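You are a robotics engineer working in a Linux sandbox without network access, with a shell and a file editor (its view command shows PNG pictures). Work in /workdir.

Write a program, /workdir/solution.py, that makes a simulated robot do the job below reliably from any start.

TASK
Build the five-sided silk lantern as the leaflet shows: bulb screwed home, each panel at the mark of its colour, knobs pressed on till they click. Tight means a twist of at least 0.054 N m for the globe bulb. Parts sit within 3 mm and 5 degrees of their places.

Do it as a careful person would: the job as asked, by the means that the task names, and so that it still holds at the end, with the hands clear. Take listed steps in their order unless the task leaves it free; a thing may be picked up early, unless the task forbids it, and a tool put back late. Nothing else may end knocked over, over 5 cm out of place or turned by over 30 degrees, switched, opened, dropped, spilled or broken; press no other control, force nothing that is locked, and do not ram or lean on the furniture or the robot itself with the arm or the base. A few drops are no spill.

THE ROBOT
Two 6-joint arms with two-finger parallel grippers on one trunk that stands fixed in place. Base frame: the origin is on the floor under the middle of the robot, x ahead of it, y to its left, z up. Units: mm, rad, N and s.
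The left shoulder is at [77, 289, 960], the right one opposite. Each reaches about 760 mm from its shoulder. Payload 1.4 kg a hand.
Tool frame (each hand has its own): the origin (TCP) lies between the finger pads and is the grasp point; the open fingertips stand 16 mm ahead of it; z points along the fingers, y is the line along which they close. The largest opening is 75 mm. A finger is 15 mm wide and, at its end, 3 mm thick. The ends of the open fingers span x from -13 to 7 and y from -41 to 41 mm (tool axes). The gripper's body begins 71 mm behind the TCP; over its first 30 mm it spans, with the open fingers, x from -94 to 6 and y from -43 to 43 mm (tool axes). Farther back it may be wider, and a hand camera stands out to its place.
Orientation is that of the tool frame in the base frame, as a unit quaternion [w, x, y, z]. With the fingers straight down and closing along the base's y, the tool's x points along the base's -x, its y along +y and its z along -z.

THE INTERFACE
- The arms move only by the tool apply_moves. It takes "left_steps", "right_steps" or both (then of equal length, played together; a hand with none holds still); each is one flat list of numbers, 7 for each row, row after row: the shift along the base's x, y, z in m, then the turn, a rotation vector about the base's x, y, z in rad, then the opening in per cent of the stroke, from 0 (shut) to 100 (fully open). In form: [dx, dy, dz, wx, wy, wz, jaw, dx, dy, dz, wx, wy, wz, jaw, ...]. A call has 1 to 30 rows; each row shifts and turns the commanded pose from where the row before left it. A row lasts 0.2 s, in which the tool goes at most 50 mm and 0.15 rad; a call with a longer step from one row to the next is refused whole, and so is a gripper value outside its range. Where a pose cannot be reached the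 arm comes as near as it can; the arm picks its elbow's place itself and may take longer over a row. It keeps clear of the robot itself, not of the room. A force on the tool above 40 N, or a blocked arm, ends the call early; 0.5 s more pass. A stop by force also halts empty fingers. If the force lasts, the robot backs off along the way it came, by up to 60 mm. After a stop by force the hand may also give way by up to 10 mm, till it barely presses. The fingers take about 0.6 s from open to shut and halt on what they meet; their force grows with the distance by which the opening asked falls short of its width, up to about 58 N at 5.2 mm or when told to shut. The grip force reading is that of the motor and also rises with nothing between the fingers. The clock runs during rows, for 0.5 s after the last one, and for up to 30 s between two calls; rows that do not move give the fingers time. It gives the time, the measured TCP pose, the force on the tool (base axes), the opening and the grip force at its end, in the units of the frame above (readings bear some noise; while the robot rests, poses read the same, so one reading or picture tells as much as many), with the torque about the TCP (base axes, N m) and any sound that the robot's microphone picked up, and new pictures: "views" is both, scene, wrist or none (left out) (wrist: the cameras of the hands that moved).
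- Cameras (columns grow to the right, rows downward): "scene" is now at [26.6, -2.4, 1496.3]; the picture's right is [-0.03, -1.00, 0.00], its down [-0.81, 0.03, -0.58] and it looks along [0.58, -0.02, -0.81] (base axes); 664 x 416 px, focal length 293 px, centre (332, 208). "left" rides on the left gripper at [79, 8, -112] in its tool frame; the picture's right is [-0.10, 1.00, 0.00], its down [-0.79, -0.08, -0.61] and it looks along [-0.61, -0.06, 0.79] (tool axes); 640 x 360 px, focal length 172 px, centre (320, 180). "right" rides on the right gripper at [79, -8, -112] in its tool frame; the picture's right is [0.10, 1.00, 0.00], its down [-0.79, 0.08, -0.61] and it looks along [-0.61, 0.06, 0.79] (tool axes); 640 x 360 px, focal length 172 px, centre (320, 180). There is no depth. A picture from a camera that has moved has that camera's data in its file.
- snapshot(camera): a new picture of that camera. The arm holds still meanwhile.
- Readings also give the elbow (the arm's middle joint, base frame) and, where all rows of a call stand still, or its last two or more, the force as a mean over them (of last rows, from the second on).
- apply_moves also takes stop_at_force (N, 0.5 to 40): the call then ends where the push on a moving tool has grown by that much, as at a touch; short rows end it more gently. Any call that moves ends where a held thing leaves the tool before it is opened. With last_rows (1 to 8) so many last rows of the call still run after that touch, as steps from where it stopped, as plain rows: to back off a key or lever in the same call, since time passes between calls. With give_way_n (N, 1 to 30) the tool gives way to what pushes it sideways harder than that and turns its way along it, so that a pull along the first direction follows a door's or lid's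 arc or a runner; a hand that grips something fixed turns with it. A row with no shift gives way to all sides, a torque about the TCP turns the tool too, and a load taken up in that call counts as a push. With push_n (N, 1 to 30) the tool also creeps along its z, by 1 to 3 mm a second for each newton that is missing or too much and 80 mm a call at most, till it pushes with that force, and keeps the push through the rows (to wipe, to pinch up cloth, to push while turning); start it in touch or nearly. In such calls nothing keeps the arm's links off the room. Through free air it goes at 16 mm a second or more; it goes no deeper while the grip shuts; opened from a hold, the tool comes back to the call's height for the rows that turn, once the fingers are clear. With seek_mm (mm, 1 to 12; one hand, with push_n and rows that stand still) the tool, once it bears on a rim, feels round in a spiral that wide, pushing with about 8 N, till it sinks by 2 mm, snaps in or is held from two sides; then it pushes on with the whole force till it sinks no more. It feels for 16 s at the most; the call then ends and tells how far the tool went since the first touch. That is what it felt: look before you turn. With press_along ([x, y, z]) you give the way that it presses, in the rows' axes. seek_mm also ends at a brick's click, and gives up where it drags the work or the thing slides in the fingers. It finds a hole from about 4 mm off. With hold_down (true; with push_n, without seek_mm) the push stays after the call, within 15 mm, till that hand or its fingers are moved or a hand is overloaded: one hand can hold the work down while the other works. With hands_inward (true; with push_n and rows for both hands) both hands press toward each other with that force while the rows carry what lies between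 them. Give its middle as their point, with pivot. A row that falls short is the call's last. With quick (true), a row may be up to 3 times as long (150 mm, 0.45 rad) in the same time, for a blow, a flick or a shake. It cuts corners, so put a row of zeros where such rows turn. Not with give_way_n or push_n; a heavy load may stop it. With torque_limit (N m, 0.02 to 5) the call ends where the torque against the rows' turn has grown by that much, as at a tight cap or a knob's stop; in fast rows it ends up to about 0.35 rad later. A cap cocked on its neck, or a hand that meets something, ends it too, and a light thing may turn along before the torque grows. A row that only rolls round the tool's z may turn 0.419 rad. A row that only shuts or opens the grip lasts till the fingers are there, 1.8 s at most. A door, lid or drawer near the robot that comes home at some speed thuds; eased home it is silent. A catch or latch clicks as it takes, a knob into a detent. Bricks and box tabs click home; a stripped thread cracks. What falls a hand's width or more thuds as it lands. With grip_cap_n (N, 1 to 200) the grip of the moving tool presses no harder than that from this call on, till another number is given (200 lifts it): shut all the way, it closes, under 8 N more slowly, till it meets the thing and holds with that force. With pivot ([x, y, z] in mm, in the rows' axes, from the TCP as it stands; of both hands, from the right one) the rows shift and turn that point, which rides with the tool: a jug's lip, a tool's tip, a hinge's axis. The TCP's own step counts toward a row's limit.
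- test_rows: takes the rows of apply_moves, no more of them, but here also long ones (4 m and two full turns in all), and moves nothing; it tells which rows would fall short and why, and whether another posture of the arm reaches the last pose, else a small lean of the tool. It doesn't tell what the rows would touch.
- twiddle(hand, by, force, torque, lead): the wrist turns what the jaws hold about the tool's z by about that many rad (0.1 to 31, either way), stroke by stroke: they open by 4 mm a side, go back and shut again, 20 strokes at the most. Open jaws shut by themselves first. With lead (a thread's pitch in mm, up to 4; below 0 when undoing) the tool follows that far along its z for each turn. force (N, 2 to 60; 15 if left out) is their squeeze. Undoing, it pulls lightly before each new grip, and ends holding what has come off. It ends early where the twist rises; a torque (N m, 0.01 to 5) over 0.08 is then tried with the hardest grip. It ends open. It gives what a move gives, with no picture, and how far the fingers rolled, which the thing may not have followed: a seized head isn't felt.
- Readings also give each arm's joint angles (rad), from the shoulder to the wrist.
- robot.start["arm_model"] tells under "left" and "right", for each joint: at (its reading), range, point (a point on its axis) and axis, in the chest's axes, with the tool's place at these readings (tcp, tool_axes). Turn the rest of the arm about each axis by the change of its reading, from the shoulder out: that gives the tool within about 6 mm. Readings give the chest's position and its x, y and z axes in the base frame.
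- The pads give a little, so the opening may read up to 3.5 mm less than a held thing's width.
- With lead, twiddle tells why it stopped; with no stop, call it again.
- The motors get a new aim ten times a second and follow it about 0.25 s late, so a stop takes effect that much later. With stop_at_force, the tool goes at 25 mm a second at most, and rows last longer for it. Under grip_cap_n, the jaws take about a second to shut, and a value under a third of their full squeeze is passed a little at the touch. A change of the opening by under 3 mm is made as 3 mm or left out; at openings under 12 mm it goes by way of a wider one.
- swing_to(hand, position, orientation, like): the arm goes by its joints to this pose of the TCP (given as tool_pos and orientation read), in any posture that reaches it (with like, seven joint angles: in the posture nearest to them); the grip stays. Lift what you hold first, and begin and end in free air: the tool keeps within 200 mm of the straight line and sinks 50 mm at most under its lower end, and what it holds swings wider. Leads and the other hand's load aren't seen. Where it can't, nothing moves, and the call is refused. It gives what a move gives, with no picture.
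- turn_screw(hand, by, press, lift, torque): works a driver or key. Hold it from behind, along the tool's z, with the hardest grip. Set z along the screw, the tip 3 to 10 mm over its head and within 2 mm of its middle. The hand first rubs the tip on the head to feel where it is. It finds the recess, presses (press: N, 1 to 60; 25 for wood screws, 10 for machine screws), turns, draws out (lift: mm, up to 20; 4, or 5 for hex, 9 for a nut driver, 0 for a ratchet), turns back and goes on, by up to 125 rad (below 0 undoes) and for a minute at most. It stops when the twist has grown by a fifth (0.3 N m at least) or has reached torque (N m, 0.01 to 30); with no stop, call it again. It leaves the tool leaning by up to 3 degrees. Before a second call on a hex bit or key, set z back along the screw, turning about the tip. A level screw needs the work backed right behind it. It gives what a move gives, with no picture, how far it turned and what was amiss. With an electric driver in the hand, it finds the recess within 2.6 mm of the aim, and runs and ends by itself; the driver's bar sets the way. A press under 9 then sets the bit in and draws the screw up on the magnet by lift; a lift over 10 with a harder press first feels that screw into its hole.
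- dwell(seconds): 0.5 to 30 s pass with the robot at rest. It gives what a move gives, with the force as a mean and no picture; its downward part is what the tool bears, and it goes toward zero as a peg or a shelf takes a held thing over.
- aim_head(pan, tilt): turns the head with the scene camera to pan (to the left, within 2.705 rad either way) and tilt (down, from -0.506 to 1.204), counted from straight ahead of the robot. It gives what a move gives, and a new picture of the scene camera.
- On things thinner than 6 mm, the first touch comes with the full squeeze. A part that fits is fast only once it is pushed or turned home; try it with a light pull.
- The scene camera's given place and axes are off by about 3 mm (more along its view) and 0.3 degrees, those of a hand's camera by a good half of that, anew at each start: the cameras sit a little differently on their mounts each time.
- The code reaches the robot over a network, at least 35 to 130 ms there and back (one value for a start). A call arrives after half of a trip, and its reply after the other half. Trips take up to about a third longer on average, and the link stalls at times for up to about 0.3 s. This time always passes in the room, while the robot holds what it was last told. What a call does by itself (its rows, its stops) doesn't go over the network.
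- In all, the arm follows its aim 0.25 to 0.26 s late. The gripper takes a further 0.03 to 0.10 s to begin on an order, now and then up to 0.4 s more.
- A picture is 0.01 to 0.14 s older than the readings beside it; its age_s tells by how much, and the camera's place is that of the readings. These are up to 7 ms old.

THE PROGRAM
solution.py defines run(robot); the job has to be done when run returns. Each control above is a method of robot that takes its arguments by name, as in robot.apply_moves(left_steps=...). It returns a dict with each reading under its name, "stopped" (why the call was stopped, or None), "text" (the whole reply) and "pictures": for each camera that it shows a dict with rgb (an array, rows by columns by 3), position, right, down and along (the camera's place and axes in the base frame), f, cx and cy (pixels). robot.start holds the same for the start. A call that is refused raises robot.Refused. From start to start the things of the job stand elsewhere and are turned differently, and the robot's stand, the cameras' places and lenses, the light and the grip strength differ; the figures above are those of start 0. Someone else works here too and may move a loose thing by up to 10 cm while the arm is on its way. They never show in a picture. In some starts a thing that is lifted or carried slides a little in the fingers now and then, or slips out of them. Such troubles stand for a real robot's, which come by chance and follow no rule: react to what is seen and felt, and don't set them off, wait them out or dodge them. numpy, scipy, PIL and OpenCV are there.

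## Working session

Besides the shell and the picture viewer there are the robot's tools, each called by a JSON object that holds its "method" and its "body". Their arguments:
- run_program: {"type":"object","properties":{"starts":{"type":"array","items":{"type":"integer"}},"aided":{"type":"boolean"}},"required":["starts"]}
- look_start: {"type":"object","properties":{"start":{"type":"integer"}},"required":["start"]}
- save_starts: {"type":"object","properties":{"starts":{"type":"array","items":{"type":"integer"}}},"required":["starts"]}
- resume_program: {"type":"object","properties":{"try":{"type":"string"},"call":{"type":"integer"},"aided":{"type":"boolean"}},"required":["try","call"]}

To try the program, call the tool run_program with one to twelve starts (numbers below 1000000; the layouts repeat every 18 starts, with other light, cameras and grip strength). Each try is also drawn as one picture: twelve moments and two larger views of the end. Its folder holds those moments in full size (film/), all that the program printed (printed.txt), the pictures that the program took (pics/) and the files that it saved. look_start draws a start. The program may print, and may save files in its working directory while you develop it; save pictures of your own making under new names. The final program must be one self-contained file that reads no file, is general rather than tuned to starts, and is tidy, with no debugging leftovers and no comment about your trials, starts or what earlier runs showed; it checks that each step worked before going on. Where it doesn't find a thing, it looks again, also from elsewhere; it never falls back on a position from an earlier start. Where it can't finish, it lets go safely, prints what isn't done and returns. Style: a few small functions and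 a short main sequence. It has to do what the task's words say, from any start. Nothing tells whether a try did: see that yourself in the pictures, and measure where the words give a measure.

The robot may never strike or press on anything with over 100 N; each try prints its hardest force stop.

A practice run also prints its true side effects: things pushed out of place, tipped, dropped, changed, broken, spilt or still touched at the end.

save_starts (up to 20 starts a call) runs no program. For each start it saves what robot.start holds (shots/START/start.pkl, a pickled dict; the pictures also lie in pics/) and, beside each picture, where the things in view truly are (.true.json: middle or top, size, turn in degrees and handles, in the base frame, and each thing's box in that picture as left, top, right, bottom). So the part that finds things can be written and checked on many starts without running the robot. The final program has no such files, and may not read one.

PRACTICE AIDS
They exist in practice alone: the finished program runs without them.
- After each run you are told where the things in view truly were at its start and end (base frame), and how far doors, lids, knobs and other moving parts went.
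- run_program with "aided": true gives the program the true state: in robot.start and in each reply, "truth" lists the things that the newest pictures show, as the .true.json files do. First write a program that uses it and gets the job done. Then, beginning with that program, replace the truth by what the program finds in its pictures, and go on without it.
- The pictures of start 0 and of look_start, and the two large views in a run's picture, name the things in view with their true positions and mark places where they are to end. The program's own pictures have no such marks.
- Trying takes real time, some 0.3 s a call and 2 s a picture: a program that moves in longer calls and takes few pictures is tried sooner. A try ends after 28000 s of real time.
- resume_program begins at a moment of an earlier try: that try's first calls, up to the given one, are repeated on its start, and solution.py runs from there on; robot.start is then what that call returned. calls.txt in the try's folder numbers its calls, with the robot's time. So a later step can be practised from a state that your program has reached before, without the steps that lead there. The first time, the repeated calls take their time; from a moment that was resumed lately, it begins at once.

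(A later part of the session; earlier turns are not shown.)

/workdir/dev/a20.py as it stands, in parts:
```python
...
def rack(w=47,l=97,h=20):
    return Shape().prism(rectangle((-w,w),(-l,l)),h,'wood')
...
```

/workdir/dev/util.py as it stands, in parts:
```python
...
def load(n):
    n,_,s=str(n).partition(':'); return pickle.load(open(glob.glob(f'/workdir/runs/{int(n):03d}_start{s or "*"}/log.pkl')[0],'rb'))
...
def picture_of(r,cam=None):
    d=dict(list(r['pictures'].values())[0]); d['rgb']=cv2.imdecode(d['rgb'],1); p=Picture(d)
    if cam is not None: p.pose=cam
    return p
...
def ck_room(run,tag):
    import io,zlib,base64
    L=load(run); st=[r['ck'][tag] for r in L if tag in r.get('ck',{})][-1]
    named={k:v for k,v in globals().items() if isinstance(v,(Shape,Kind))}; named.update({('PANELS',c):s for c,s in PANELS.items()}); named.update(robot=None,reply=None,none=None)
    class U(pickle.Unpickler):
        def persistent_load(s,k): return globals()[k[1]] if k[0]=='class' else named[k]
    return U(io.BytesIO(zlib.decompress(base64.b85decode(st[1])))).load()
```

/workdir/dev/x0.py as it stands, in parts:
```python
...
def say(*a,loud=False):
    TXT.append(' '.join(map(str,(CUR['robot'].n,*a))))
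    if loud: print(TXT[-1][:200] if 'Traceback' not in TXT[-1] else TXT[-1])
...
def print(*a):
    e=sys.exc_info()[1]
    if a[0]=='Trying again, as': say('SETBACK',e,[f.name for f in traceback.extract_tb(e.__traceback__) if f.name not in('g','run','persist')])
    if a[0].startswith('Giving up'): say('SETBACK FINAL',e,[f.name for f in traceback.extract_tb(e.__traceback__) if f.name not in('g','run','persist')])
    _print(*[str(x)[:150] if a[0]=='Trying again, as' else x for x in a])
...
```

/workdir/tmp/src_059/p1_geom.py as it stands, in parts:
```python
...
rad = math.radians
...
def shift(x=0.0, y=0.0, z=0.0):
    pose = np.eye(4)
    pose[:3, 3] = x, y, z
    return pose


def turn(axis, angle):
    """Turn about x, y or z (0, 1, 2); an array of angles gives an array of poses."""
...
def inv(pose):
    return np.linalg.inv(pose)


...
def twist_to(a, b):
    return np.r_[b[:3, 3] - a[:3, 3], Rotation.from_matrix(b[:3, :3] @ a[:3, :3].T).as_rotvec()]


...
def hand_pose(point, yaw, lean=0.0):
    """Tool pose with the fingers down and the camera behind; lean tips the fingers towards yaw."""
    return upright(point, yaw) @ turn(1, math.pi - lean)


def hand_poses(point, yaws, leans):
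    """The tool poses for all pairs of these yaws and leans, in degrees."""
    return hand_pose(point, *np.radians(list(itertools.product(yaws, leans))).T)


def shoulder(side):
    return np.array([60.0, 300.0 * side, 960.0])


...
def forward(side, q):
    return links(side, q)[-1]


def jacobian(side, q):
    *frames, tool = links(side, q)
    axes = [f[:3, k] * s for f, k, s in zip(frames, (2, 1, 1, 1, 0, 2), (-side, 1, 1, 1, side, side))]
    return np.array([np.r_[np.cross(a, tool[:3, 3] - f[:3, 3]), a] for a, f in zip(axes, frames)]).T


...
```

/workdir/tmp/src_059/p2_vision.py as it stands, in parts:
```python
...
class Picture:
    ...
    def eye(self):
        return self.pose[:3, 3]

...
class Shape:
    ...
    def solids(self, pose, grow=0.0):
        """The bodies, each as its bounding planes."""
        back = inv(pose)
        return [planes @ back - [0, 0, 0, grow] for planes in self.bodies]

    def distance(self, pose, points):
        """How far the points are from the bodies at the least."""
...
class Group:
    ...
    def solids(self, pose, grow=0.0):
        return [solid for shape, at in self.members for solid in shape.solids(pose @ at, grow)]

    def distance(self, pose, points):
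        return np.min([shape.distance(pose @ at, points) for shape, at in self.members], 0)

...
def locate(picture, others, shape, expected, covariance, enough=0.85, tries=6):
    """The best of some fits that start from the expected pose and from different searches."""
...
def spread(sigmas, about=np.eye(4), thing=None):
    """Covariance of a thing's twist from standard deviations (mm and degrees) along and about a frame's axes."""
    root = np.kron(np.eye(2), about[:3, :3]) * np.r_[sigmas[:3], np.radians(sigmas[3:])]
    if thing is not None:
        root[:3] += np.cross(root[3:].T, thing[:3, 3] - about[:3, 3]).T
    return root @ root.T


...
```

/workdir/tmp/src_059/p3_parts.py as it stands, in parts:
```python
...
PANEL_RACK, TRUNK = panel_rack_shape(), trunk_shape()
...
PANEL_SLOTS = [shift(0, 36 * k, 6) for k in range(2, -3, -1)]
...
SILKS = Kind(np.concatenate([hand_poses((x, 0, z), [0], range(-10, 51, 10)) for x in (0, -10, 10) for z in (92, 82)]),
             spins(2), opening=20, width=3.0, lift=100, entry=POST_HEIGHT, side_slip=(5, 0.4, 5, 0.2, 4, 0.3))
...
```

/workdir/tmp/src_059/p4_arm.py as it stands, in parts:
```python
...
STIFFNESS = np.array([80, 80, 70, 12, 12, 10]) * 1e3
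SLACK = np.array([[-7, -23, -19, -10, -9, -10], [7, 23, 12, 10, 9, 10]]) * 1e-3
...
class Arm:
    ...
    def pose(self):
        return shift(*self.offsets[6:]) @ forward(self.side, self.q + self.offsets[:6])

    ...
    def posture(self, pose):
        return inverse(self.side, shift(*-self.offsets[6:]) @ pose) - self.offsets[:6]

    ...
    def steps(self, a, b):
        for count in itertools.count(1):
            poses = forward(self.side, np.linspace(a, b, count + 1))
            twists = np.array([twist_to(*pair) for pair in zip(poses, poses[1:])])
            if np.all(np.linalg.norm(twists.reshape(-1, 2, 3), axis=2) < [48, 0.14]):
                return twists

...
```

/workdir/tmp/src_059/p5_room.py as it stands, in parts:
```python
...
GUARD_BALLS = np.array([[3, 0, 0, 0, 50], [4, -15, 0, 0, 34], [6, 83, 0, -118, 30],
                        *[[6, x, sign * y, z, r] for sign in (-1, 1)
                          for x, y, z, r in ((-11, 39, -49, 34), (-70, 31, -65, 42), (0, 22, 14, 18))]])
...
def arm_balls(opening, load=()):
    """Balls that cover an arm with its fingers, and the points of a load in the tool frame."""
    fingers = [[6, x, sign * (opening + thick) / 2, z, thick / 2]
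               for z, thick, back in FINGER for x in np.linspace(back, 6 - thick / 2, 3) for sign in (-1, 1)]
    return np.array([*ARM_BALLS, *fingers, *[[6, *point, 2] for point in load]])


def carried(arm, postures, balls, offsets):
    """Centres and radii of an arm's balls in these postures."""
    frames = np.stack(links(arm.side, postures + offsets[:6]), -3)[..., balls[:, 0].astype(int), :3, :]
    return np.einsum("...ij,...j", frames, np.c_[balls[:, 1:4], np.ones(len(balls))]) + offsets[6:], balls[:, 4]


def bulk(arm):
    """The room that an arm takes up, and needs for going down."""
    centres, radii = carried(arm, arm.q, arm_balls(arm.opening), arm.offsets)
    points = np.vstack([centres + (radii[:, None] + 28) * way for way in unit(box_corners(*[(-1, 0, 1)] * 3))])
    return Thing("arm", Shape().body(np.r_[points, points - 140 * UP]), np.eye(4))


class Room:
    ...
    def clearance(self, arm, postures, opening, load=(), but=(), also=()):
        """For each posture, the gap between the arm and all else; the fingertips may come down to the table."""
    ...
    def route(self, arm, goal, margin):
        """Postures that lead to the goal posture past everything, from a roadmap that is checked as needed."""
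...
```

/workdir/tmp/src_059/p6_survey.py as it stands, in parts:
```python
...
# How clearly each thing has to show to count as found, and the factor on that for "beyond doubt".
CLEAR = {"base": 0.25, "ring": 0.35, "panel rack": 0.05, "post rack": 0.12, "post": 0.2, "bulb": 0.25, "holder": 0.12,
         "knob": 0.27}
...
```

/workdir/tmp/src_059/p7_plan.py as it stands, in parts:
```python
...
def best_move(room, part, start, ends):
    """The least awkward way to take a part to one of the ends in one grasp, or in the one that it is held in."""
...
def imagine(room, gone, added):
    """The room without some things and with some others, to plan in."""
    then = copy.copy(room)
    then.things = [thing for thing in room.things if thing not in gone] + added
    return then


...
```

View /workdir/tmp/chk/a.png

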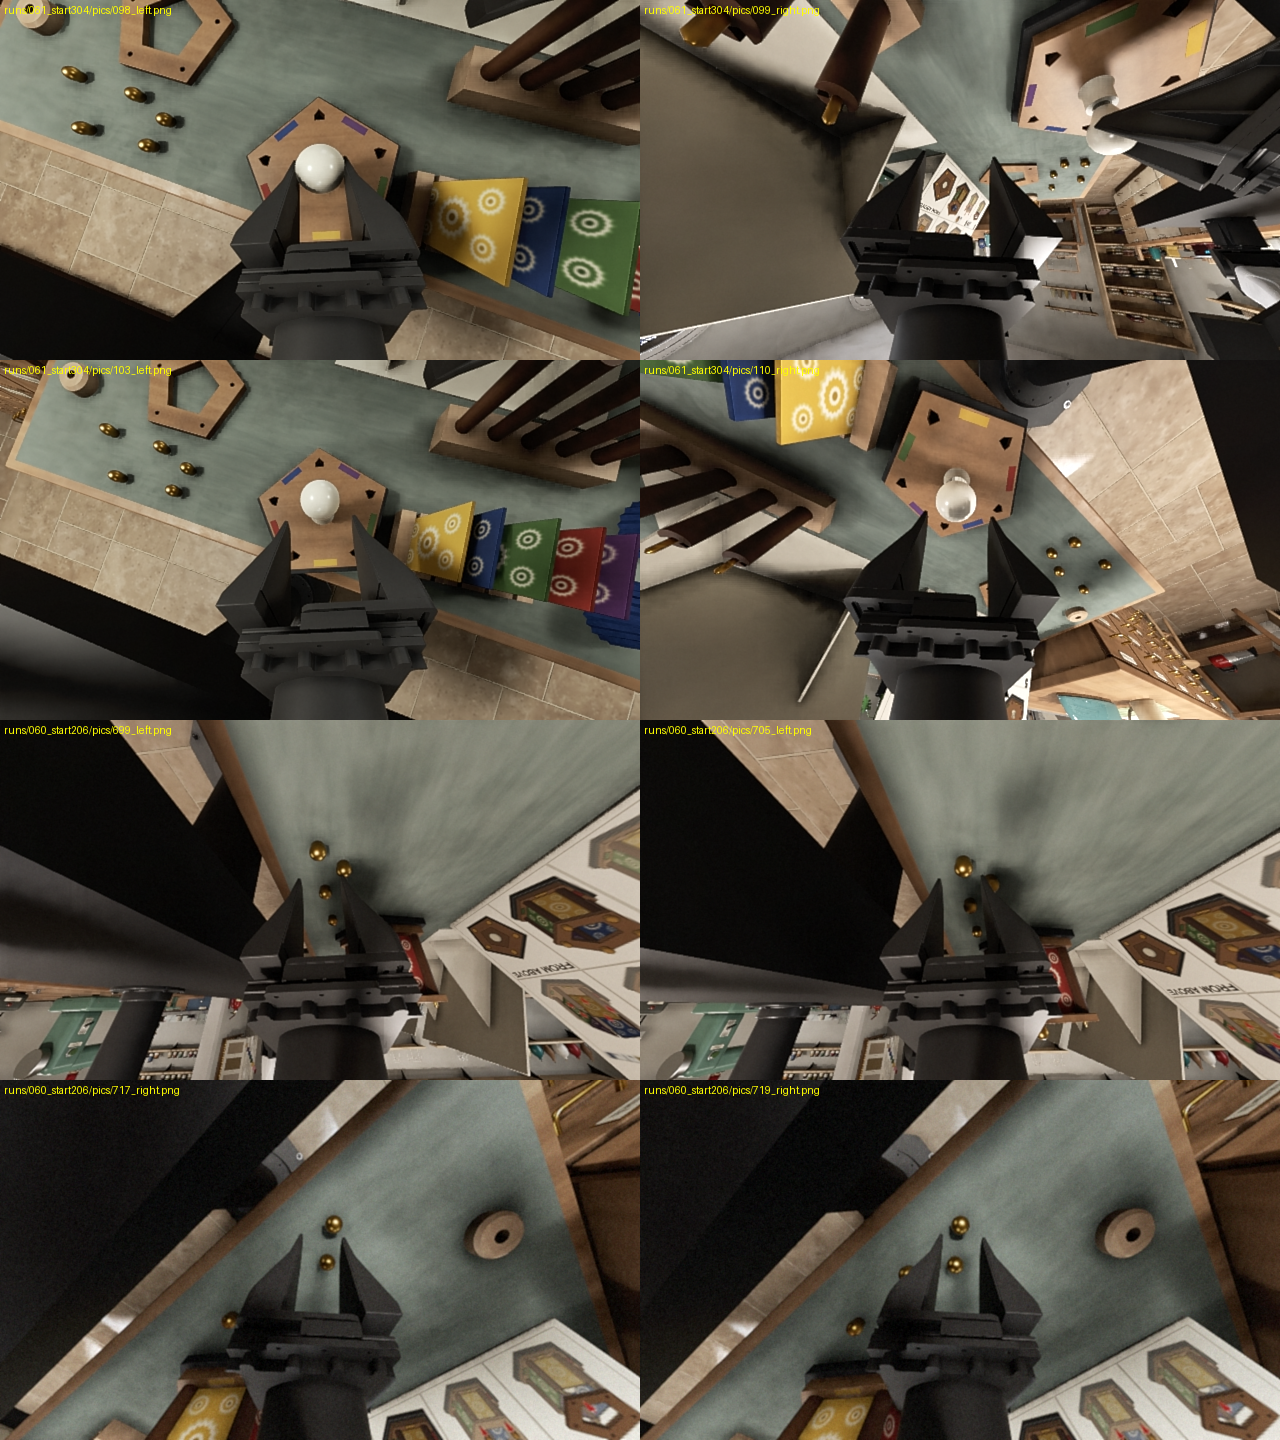

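```bash
cd /workdir/dev; cat util.py | head -60; cat > t.py <<'E'
from util import *
import glob,time
G=globals()
wide=np.concatenate([hand_poses((x,0,z),[0],range(-100,101,10)) for x in (-19,0,19) for z in (92,72)])
K=SILKS._replace(grasps=wide,lift=25,entry=17)
for d in sorted(glob.glob('/workdir/runs/05[89]_*'))[::2]:
    run=d.split('/')[-1]; key='%d:%s'%(int(run[:3]),run.split('start')[1])
    room=ck_room(key,'s10'); out=[]
    panels=room.panels; rack=panels[0].rack
    for k in (0,1,2,4):
        p=panels[k]; slot=rack.pose@PANEL_SLOTS[k]
        for sgn,ang,cx in ((-1,87,-80),(1,70,60)):
            lying=slot@shift(cx,0,35 if ang>80 else 50)@turn(1,rad(sgn*ang))@shift(z=-55)
            then=imagine(room,panels,[])
            old=p.kind; p.kind=K
            m=best_move(then,p,lying,slot); p.kind=old
            l=lambda T:round(math.degrees(math.atan2((inv(slot)@T)[0,2],-(inv(slot)@T)[2,2])))
            out.append('%s%.1f(%d,%d)'%(m.arm.name[0],m.cost,l(m.start@m.grasp),l(m.end@m.grasp)) if m.cost<99 else '-')
    print(key,rack.pose[:2,3].round(),'toward',out[0::2],'away',out[1::2])
E
python t.py
```

```text
import sys,glob,pickle,os,json,time
_src=''.join(open(f).read() for f in sorted(glob.glob('/workdir/src/p*.py')))
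exec(compile(_src,'src','exec'))
np.set_printoptions(precision=2,suppress=True,linewidth=180)
def overlay(pic,items,sc=3,box=None,gamma=0.7,rad=6):
    im=cv2.resize((255*(pic.rgb[:,:,::-1]/255.)**gamma).astype(np.uint8),None,fx=sc,fy=sc,interpolation=cv2.INTER_CUBIC)
    for k,P in enumerate(items):
        if isinstance(P,tuple): P=P[0].outline(P[1],pic.eye,P[2] if len(P)>2 else ())[0]
        for u in pic.pixels(np.array(P,float).reshape(-1,3)):
            if np.all(np.abs(u)<5000): cv2.circle(im,tuple(((u+.5)*sc*8-4).astype(int)),rad,[(0,255,0),(0,0,255),(255,255,0),(255,0,255)][k%4],-1,cv2.LINE_AA,3)
    if box is not None: box=[int(max(b,0)) for b in box]; im=im[box[1]*sc:box[3]*sc,box[0]*sc:box[2]*sc]
    return im
def sheet(ims,cols,name='/workdir/tmp/a.png'):
    H=max(i.shape[0] for i in ims); W=max(i.shape[1] for i in ims); rows=(len(ims)+cols-1)//cols
    g=np.zeros((rows*H,cols*W,3),np.uint8)
    for k,i in enumerate(ims): g[k//cols*H:k//cols*H+i.shape[0],k%cols*W:k%cols*W+i.shape[1]]=i
    cv2.imwrite(name,g)
def load(n):
    n,_,s=str(n).partition(':'); return pickle.load(open(glob.glob(f'/workdir/runs/{int(n):03d}_start{s or "*"}/log.pkl')[0],'rb'))
def truth_base(t): return upright(t['centre'],rad(t['yaw']+90))@shift(-10.13,0,-30)
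def shots(n):
    out=[]
    last={}
    for r in load(n):
        last.update({k:v for k,v in r.items() if k.endswith('opening')})
        if 'cam' in r:
            p=Picture(r['pictures'][r['arm']]); p.pose=r['cam']; p.r=r; p.tool=r['tool']; p.occ=gripper_shape(last[r['arm']+'_opening']).solids(r['tool'],1.0); out.append(p)
    return out
def fitparams(fn,par,views,free,reaches=(3,2,1.5,1.5,1.2,1.2),sig=(3,3,3,2,2,2),verbose=True):
    """views: list of [pic, pose, others]; poses are refitted (weak prior); par dict; free names"""
    n=len(free); exp=[v[1].copy() for v in views]
    for reach in reaches:
        H=np.eye(n)*1e-2; g=np.zeros(n); keepers=[]; tot=0; ok=0; ss=0
        S=fn(**par); Sd=[fn(**{**par,k:par[k]+1e-3}) for k in free]
        for v,e in zip(views,exp):
            pic,P,oth=v; pts,tan,lay=S.outline(P,pic.eye,oth); px,nr=pic.outward(pts,tan); keep=pic.contains(px)
            D=[]
            for s in Sd:
                p2=s.outline(P,pic.eye,oth)[0]
                if len(p2)!=len(pts):
                    from scipy.spatial import cKDTree; p2=p2[cKDTree(p2).query(pts)[1]]
                D.append((((pic.pixels(p2)-px)*nr).sum(1)/1e-3).clip(-20,20))
            D=np.array(D).T[keep]
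            f=Fit.__new__(Fit); f.pose=P; A,gap,ql,_=f.measure(pic,oth,S,reach); A=A[:,:6]
            w=(ql>0.08)/(1+(gap/(0.4*reach))**2)**2/0.25
            pr=np.linalg.inv(spread(sig)); Hpp=A.T*w@A+pr; bp=A.T@(w*gap)+pr@twist_to(P,e); Hpd=A.T*w@D
            Hi=np.linalg.inv(Hpp); H+=D.T*w@D-Hpd.T@Hi@Hpd; g+=D.T@(w*gap)-Hpd.T@Hi@bp; keepers.append((Hi,bp,Hpd))
            good=(ql>0.08)&(np.abs(gap)<0.6); tot+=len(gap); ok+=good.sum(); ss+=(gap[good]**2).sum()
        d=np.linalg.solve(H,g)
        for k,x in zip(free,d): par[k]+=x
        for v,(Hi,bp,Hpd) in zip(views,keepers): v[1]=nudged(v[1],Hi@(bp-Hpd@d))
    if verbose: print({k:(round(float(par[k]),2),round(float(s),2)) for k,s in zip(free,np.sqrt(np.diag(np.linalg.inv(H))))},ok,tot,round((ss/max(ok,1))**.5,2))
    return par
def probe(pic,pts):
    px=pic.pixels(np.array(pts,float)).round().astype(int); return np.array(tones(cv2.blur(pic.rgb,(3,3))[px[:,1],px[:,0]])).T

def picture_of(r,cam=None):
    d=dict(list(r['pictures'].values())[0]); d['rgb']=cv2.imdecode(d['rgb'],1); p=Picture(d)
    if cam is not None: p.pose=cam
    return p
58:102 [ 306. -188.] toward ['-', '-', '-', '-'] away ['-', '-', '-', '-']
58:105 [ 325. -304.] toward ['-', '-', '-', '-'] away ['-', '-', '-', '-']
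58:107 [ 431. -215.] toward ['r1.1(47,40)', 'r1.0(47,40)', 'r1.3(37,50)', '-'] away ['-', 'r3.5(0,70)', 'r3.4(0,70)', 'r1.7(-10,60)']
58:91 [ 317. -391.] toward ['-', '-', '-', '-'] away ['-', '-', '-', 'r3.5(0,70)']
58:94 [ 422. -216.] toward ['-', '-', '-', '-'] away ['-', '-', 'r3.8(0,70)', 'r5.3(0,70)']
58:96 [ 302. -436.] toward ['-', '-', '-', '-'] away ['-', '-', '-', 'r1.3(-10,60)']
59:109 [ 314. -389.] toward ['-', '-', '-', '-'] away ['-', '-', '-', 'r3.5(0,70)']
59:111 [ 315. -382.] toward ['-', '-', '-', '-'] away ['-', '-', '-', 'r3.5(0,70)']
59:115 [ 397. -331.] toward ['-', '-', '-', 'r1.0(47,40)'] away ['r1.8(-10,60)', 'r1.4(-10,60)', 'r1.6(-10,60)', 'r3.4(0,70)']
59:118 [ 362. -266.] toward ['-', '-', '-', '-'] away ['-', '-', '-', '-']
59:120 [ 306. -188.] toward ['-', '-', '-', '-'] away ['-', '-', '-', '-']
59:125 [ 435. -219.] toward ['r1.1(47,40)', 'r1.0(47,40)', 'r1.2(37,50)', '-'] away ['-', 'r3.5(0,70)', 'r3.4(0,70)', 'r1.5(-10,60)']
```

```bash
cd /workdir/dev; sed -i 's/turn(1,rad(sgn\*ang))/turn(1,rad(sgn*ang+180))/; s/((-1,87,-80),(1,70,60))/((-1,87,-80),(1,80,65))/' t.py; python t.py; python - <<'E'
import pickle
r=pickle.load(open('/workdir/shots/0/start.pkl','rb')); print(r.keys())
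import json,glob
f=sorted(glob.glob('/workdir/shots/0/pics/*scene.true.json'))[0]; d=json.load(open(f)); print([t for t in (d if isinstance(d,list) else d.get('things',d)) if 'blue' in str(t)][:1])
E
```

```text
58:102 [ 306. -188.] toward ['-', '-', '-', '-'] away ['-', '-', '-', '-']
58:105 [ 325. -304.] toward ['-', '-', '-', '-'] away ['-', '-', '-', '-']
58:107 [ 431. -215.] toward ['-', 'r3.7(-23,70)', 'r3.6(-23,70)', 'r2.1(-33,60)'] away ['-', '-', '-', '-']
58:91 [ 317. -391.] toward ['-', '-', '-', 'r1.7(-33,60)'] away ['-', '-', '-', '-']
58:94 [ 422. -216.] toward ['-', '-', '-', 'r3.7(-23,70)'] away ['-', '-', '-', '-']
58:96 [ 302. -436.] toward ['-', '-', '-', 'r1.6(-33,60)'] away ['-', '-', '-', '-']
59:109 [ 314. -389.] toward ['-', '-', '-', 'r1.6(-33,60)'] away ['-', '-', '-', '-']
59:111 [ 315. -382.] toward ['-', '-', '-', 'r1.4(-43,50)'] away ['-', '-', '-', '-']
59:115 [ 397. -331.] toward ['-', 'r1.9(-33,60)', 'r2.0(-33,60)', 'r3.6(-23,70)'] away ['-', '-', '-', '-']
59:118 [ 362. -266.] toward ['-', '-', '-', 'r2.2(-33,60)'] away ['-', '-', '-', '-']
59:120 [ 306. -188.] toward ['-', '-', '-', '-'] away ['-', '-', '-', '-']
59:125 [ 435. -219.] toward ['-', 'r3.7(-23,70)', 'r3.6(-23,70)', 'r2.0(-33,60)'] away ['-', '-', '-', '-']
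dict_keys(['stopped', 'text', 'time', 'left_tool_pos', 'left_orientation', 'left_wrist_force', 'left_wrist_torque', 'left_opening', 'left_grip_force', 'left_joint angles', 'left_elbow', 'right_tool_pos', 'right_orientation', 'right_wrist_force', 'right_wrist_torque', 'right_opening', 'right_grip_force', 'right_joint angles', 'right_elbow', 'chest position', 'chest axes', 'head pan, tilt', 'pictures', 'arm_model'])
[{'name': 'blue silk panel', 'centre': [437.0, -288.0, 801.0], 'size': [74.0, 4.0, 110.0], 'yaw': -10.0, 'tilt': 3, 'foot_top_z': [746.0, 856.0], 'box': [425, 208, 435, 249]}]
```

```bash
cd /workdir/dev; sed -n 60,80p util.py; cat > t.py <<'E'
from util import *
room=ck_room('62:304','s4'); L,R=room.arms
print('logged q',L.q,R.q)
L.q=np.array([1.29,1.06,0.87,1.3,2.25,-1.43]); R.q=np.array([0.2,0.53,1.53,0.73,1.22,-0.79])
goal=L.posture(hand_pose((225,470,990),0)); path=room.route(L,goal,16.0); print(path)
cr,rr=carried(R,R.q,arm_balls(R.opening),R.offsets)
n=len(L.steps(L.q,path[0]))
for q in np.linspace(L.q,path[0],n+1)[:7]:
    cl,rl=carried(L,q,arm_balls(L.opening),L.offsets)
    J=jacobian(1,q)/np.array([1000]*3+[1]*3)[:,None]
    fr=np.linalg.solve(J.T,np.sign(path[0]-L.q)*SLACK[1]*STIFFNESS/1e3)[:3]
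    print(forward(1,q)[:3,3].round(),'other arm %.0f'%(np.linalg.norm(cl[:,None]-cr,axis=2)-rl[:,None]-rr).min(),'room %.0f'%room.clearance(L,q[None],L.opening)[0],'friction as force',fr.round(),np.linalg.norm(fr).round())
E
python t.py; cat > t2.py <<'E'
from util import *
rng=np.random.default_rng(1)
for d in sorted(glob.glob('/workdir/runs/05[89]_*'))[::2]:
    run=d.split('/')[-1]; key='%d:%s'%(int(run[:3]),run.split('start')[1])
    Lg=load(key); r=[r for r in Lg if any('panel rack' in f[0] for f in r.get('fits',[]))][0]
    room=ck_room(key,'s2'); pic=picture_of(r,room.right.pose@room.right.mount); out=[]; ab=[]
    for k,p in enumerate(room.panels):
        dx=rng.uniform(-20,20); E=p.pose@shift(dx); cov=spread((12,1,3,3,2,1),p.pose)
        f=locate(pic,room.solids(p),p.shape,E,cov); t=twist_to(np.eye(4),inv(p.pose)@f.pose)
        out.append('%d/%.2f(%.0f,%.0f)'%(f.count,f.share,t[0],t[2]))
        f=locate(pic,room.solids(p),room.panels[k-2].shape,E,cov); ab.append('%.2f'%f.share)
    print(key,*out,'| absent',*ab)
E
python t2.py
```

```text
    return p
def cases(run,key=''):
    for r in load(run):
        for c in r.get('refit',[]):
            if key in c['tag']:
                get=lambda n: globals()[n] if isinstance(n,str) else globals()[n[0]][n[1]]
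                yield dict(c,n=r['n'],pic=picture_of(r,c['cam']),shape=Group(*[(get(n),at) for n,at in c['members']]),others=[o.astype(float) for o in c['others']],truth=r.get('truth'))
if os.path.exists('/workdir/tmp/a.png'): os.remove('/workdir/tmp/a.png')
def ck_room(run,tag):
    import io,zlib,base64
    L=load(run); st=[r['ck'][tag] for r in L if tag in r.get('ck',{})][-1]
    named={k:v for k,v in globals().items() if isinstance(v,(Shape,Kind))}; named.update({('PANELS',c):s for c,s in PANELS.items()}); named.update(robot=None,reply=None,none=None)
    class U(pickle.Unpickler):
        def persistent_load(s,k): return globals()[k[1]] if k[0]=='class' else named[k]
    return U(io.BytesIO(zlib.decompress(base64.b85decode(st[1])))).load()
logged q [ 1.28  1.03  0.96  1.23  2.26 -1.45] [ 0.2   0.51  1.54  0.74  1.21 -0.79]
[[ 1.53  0.99  0.9   1.45  2.13 -0.79]
 [ 1.18  0.7   1.1   1.4   1.99 -1.73]
 [-0.7  -0.04  1.81  1.37  1.54 -0.7 ]]
[ 326. -122.  884.] other arm 80 room 24 friction as force [-5. 21. -0.] 21.0
[ 281. -124.  888.] other arm 81 room -7 friction as force [-4. 21. -1.] 21.0
[ 237. -122.  892.] other arm 93 room -1 friction as force [-2. 21. -1.] 21.0
[ 192. -116.  896.] other arm 113 room 5 friction as force [-1. 20. -1.] 20.0
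58:102 54/0.85(8,-1) 34/0.55(-0,-1) 52/0.78(-2,-0) 54/0.92(-2,-1) 27/0.60(-1,-2) | absent 0.00 0.00 0.03 0.00 0.00
58:105 31/0.70(0,-4) 44/0.79(1,-4) 45/0.70(0,-4) 59/0.91(1,-3) 51/0.78(5,-3) | absent 0.02 0.04 0.05 0.00 0.00
58:107 59/0.91(-1,-2) 66/0.79(-2,-0) 59/0.91(2,-3) 56/0.86(-1,-3) 46/0.90(1,-5) | absent 0.07 0.25 0.10 0.00 0.00
58:91 31/0.69(0,-2) 47/0.82(-1,-4) 48/0.76(-2,-3) 53/0.86(-2,-2) 43/0.66(6,-2) | absent 0.04 0.02 0.03 0.00 0.00
58:94 32/0.74(-1,-2) 43/0.77(-2,-3) 38/0.62(-3,-3) 42/0.65(-0,-2) 51/0.79(3,-3) | absent 0.00 0.04 0.02 0.00 0.00
58:96 32/0.65(-1,-5) 49/0.82(-0,-4) 40/0.62(-2,-2) 57/0.88(-0,-1) 29/0.44(2,-1) | absent 0.02 0.02 0.11 0.00 0.00
59:109 31/0.67(-0,-1) 48/0.82(-2,-2) 55/0.86(0,-2) 57/0.87(-1,-1) 49/0.75(5,-2) | absent 0.00 0.04 0.00 0.00 0.00
59:111 29/0.60(0,-2) 45/0.76(-1,-2) 42/0.68(-2,-2) 55/0.85(-0,0) 29/0.44(9,-1) | absent 0.00 0.00 0.02 0.00 0.00
59:115 32/0.71(-1,-2) 51/0.89(-0,-3) 45/0.72(-1,-2) 54/0.83(-2,-2) 41/0.63(8,-1) | absent 0.07 0.00 0.06 0.00 0.00
59:118 27/0.60(-1,-3) 45/0.80(-1,-3) 50/0.78(0,-4) 57/0.88(-0,-3) 56/0.88(3,-4) | absent 0.02 0.00 0.05 0.00 0.00
59:120 51/0.79(8,-1) 44/0.68(5,-3) 57/0.85(-2,-0) 50/0.83(-1,0) 27/0.59(-1,-1) | absent 0.00 0.02 0.03 0.00 0.00
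59:125 58/0.87(-3,-0) 58/0.71(11,-1) 54/0.83(3,-3) 54/0.83(-1,-2) 39/0.80(-1,-4) | absent 0.01 0.28 0.12 0.00 0.00
```

```bash
cd /workdir/dev; cat > t.py <<'E'
from util import *
def worst(room,arm,q):
    c,r=carried(arm,q,arm_balls(arm.opening),arm.offsets)
    g={t.name:(t.shape.distance(t.pose,c)-r).min() for t in room.things+room.furniture}
    gs,w=carried(arm,q,GUARD_BALLS,np.zeros(9)); g['trunk']=(TRUNK.distance(np.eye(4),gs)-w).min()
    k=min(g,key=g.get); return '%s %.0f'%(k,g[k])
def show(room,tag):
    L,R=room.arms
    goal=L.posture(hand_pose((225,470,990),0)); b=[bulk(R)]
    res=[]
    for k in range(4):
        path=room.route(L,goal,16.0)
        if path is None: res.append('none'); continue
        P=np.r_[[L.q],path]; Q=np.vstack([np.linspace(a,c,30) for a,c in zip(P,P[1:])]); cl=room.clearance(L,Q,L.opening); res.append(worst(room,L,Q[cl.argmin()]))
    print(tag,'start: with bulk %.0f, without %.0f'%(room.clearance(L,L.q[None],L.opening,also=b)[0],room.clearance(L,L.q[None],L.opening)[0]),res)
room=ck_room('62:304','s4'); L,R=room.arms
L.q=np.array([1.29,1.06,0.87,1.3,2.25,-1.43]); R.q=np.array([0.2,0.53,1.53,0.73,1.22,-0.79]); show(room,'304*')
for d in sorted(glob.glob('/workdir/runs/05[89]_*')+glob.glob('/workdir/runs/062_*')):
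    run=d.split('/')[-1]; key='%d:%s'%(int(run[:3]),run.split('start')[1]); room=ck_room(key,'s4')
    if 'left' not in room.parked: show(room,key)
E
python t.py
```

```text
304* start: with bulk -33, without 24 ['trunk -8', 'base -9', 'bulb 20', 'bulb -5']
58:102 start: with bulk 27, without 27 ['bulb 27', 'bulb 27', 'bulb 27', 'bulb 27']
58:103 start: with bulk 31, without 31 ['furniture 20', 'furniture 20', 'furniture 20', 'furniture 20']
58:105 start: with bulk 26, without 26 ['bulb 26', 'bulb 26', 'bulb 26', 'bulb 26']
58:106 start: with bulk 29, without 29 ['bulb 29', 'bulb 29', 'bulb 29', 'bulb 29']
58:107 start: with bulk 29, without 29 ['bulb 29', 'bulb 29', 'bulb 29', 'bulb 29']
58:108 start: with bulk 33, without 33 ['furniture 31', 'furniture 31', 'furniture 31', 'furniture 31']
58:91 start: with bulk 27, without 27 ['furniture 23', 'furniture 23', 'furniture 23', 'furniture 23']
58:93 start: with bulk 21, without 21 ['bulb 20', 'bulb 20', 'bulb 20', 'bulb 20']
58:94 start: with bulk 3, without 29 ['bulb 22', 'bulb 22', 'bulb 22', 'bulb 22']
58:95 start: with bulk 32, without 32 ['bulb 32', 'bulb 32', 'bulb 32', 'bulb 32']
58:96 start: with bulk 30, without 30 ['furniture 30', 'furniture 30', 'furniture 30', 'furniture 30']
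58:99 start: with bulk 28, without 28 ['bulb 28', 'bulb 28', 'bulb 28', 'bulb 28']
59:109 start: with bulk 29, without 29 ['furniture 21', 'furniture 21', 'furniture 21', 'furniture 21']
59:110 start: with bulk 29, without 30 ['bulb 30', 'bulb 30', 'bulb 30', 'bulb 30']
59:111 start: with bulk 28, without 28 ['furniture 26', 'furniture 26', 'furniture 26', 'furniture 26']
59:112 start: with bulk 28, without 28 ['bulb 28', 'bulb 28', 'bulb 28', 'bulb 28']
59:115 start: with bulk 29, without 29 ['bulb 29', 'bulb 29', 'bulb 29', 'bulb 29']
59:116 start: with bulk 26, without 26 ['furniture 20', 'furniture 20', 'furniture 20', 'furniture 20']
59:118 start: with bulk 29, without 29 ['bulb 29', 'bulb 29', 'bulb 29', 'bulb 29']
59:119 start: with bulk 16, without 30 ['bulb 30', 'bulb 30', 'bulb 30', 'bulb 30']
59:120 start: with bulk 31, without 31 ['furniture 29', 'furniture 29', 'furniture 29', 'furniture 29']
59:122 start: with bulk 19, without 24 ['bulb 24', 'bulb 24', 'bulb 24', 'bulb 24']
59:125 start: with bulk -50, without 29 ['bulb 17', 'bulb 17', 'bulb 17', 'bulb 17']
59:126 start: with bulk 23, without 23 ['bulb 23', 'bulb 23', 'bulb 23', 'bulb 23']
62:212 start: with bulk 24, without 24 ['bulb 24', 'bulb 24', 'bulb 24', 'bulb 24']
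62:303 start: with bulk 27, without 27 ['bulb 27', 'bulb 27', 'bulb 27', 'bulb 27']
62:304 start: with bulk -33, without 26 ['bulb -9', 'base -12', 'bulb -3', 'base -11']
```

```bash
cd /workdir/dev; grep -h " see " ../runs/05[2-9]*/say.txt ../runs/062*/say.txt | grep -v BAD | sed 's/[][]//g; s/panel rack/prack/; s/post rack/porack/; s/[a-z]* panel/panel/' | awk '{split($5,a,"/"); d=sqrt($6*$6+$7*$7+$8*$8); if (d>13 && a[2]<0.75) print $0}' | sort -k4,4 | head -50; cat > t.py <<'E'
from util import *
rows=[]
for d in sorted(glob.glob('/workdir/runs/05[89]_*')+glob.glob('/workdir/runs/062_*')):
    run=d.split('/')[-1]; key='%d:%s'%(int(run[:3]),run.split('start')[1]); Lg={r['n']:r for r in load(key)}
    last=None
    for l in open(d+'/say.txt'):
        if ' see knob' in l: last=int(l.split()[0]); arm='left' if ' l see' in l else 'right'
        if 'table felt' in l:
            n=int(l.split()[0]); F=[Lg[k][arm+'_wrist_force'][2] for k in range(last+1,n+1)]; Z=[Lg[k][arm+'_tool_pos'][2] for k in range(last+1,n+1)]
            p=np.array(Lg[n][arm+'_tool_pos']); rows.append((np.linalg.norm((p-shoulder(1 if arm=='left' else -1))[:2]),max(F),key,last,np.round(F),np.round(np.array(Z)-Z[0],1),l.split()[4]))
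rows.sort(key=lambda r:r[0]); R=np.array([r[:2] for r in rows])
for a,b in ((150,220),(220,260),(260,320),(320,400),(400,600)):
    f=R[(R[:,0]>=a)&(R[:,0]<b),1]; print(a,b,len(f),np.percentile(f,[0,50,90,100]) if len(f) else '')
for r in sorted(rows,key=lambda r:-r[1])[:8]: print(round(r[0]),*r[1:])
print(np.percentile([float(r[-1]) for r in rows],[0,5,50,95,100]))
E
python t.py
```

```text
27     r see base 120/0.37 12.2 4.8 -3.8 0.4 2.4 25.5 
364     r see base 396/0.74 11.7 8.4 2.0 1.6 -1.6 -0.5 
591     l see base 175/0.67 -6.9 -13.4 2.2 -0.3 -0.3 -1.7 
110     l see bulb 27/0.47 7.4 -12.4 2.8 -0.2 -0.5 -29.8 
188     r see bulb 24/0.43 20.7 28.2 2.6 0.7 -1.5 11.5 
214     l see bulb 26/0.46 23.5 -22.1 14.5 -1.3 -2.7 11.2 
232     r see bulb 36/0.61 25.6 -10.9 21.2 2.8 -1.4 -3.4 
494     l see knob 20/0.50 27.4 4.7 10.4 0.3 -2.4 0.7 
512     l see knob 24/0.60 20.4 2.1 -1.9 0.1 -1.1 -0.5 
539     l see knob 22/0.57 24.4 3.1 6.1 0.2 -1.5 -0.1 
648     r see knob 25/0.73 6.6 11.6 5.0 1.0 -0.5 0.2 
666     r see knob 22/0.63 -9.0 7.4 -5.8 -0.0 0.3 -2.0 
690     r see knob 23/0.74 15.7 -5.2 9.4 0.6 -1.0 1.3 
711     l see knob 21/0.66 25.0 1.9 7.6 0.1 -2.2 -0.3 
951     l see knob 27/0.72 20.6 -18.1 0.9 -1.2 -1.8 0.1 
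430     r see prack 226/0.69 17.1 -6.5 -0.4 -0.1 0.1 0.7 
440     r see prack 167/0.59 12.1 19.9 0.4 0.1 0.3 -1.2 
530     l see ring 357/0.65 -7.0 18.8 -8.0 2.5 2.0 2.7 
545     r see ring 208/0.74 10.3 3.6 7.4 0.8 -0.2 -1.1 
878     r see ring 262/0.61 7.9 -29.1 8.2 -0.4 0.6 -9.2 
909     r see ring 307/0.69 9.3 -14.0 4.8 -1.7 -0.5 -0.4 
150 220 16 [ 9.5 14.  15.4 17.4]
220 260 14 [ 6.8  11.75 14.11 15.8 ]
260 320 15 [ 5.1  11.   12.56 12.9 ]
320 400 35 [ 3.9   5.5   8.26 11.2 ]
400 600 76 [3.2  4.75 6.2  8.3 ]
180 17.4 58:96 475 [ 2.  2.  4.  5.  4. 17. -1.] [ 0.  -1.2 -1.2 -1.2 -1.3 -1.3  4.5] -1.0
157 15.9 59:120 787 [ 0.  0.  1. -0. 16. -1.] [ 0.  -1.1 -1.7 -2.7 -3.5  1.4] 0.9
232 15.8 62:212 560 [ 2.  4.  7.  8.  7. 16. -2.] [ 0.  -0.1 -0.1  0.   0.  -0.7  4.4] -0.9
198 14.9 58:102 628 [ 1.  0.  1. 15. -1.] [ 0.  -1.1 -1.4 -3.5  1.9] 0.1
156 14.8 58:102 671 [ 0.  1.  1. 15. -0.] [ 0.  -1.7 -2.2 -3.2  0.6] 1.0
174 14.7 59:120 707 [ 0.  2. 15. -1.] [ 0.  -1.8 -2.2  3.1] 0.3
152 14.2 59:111 484 [ 0.  2.  4.  4.  4. 14. -1. -1.] [ 0.  -1.1 -1.1 -1.1 -1.1 -0.4  1.9  3.4] -0.8
228 14.2 59:109 555 [ 7.  8.  9.  8.  9. 14. -1.] [ 0.  -0.1 -0.3  0.   0.  -0.7  3.6] -3.3
[-7.1  -4.98 -1.2   1.02  6.8 ]
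```

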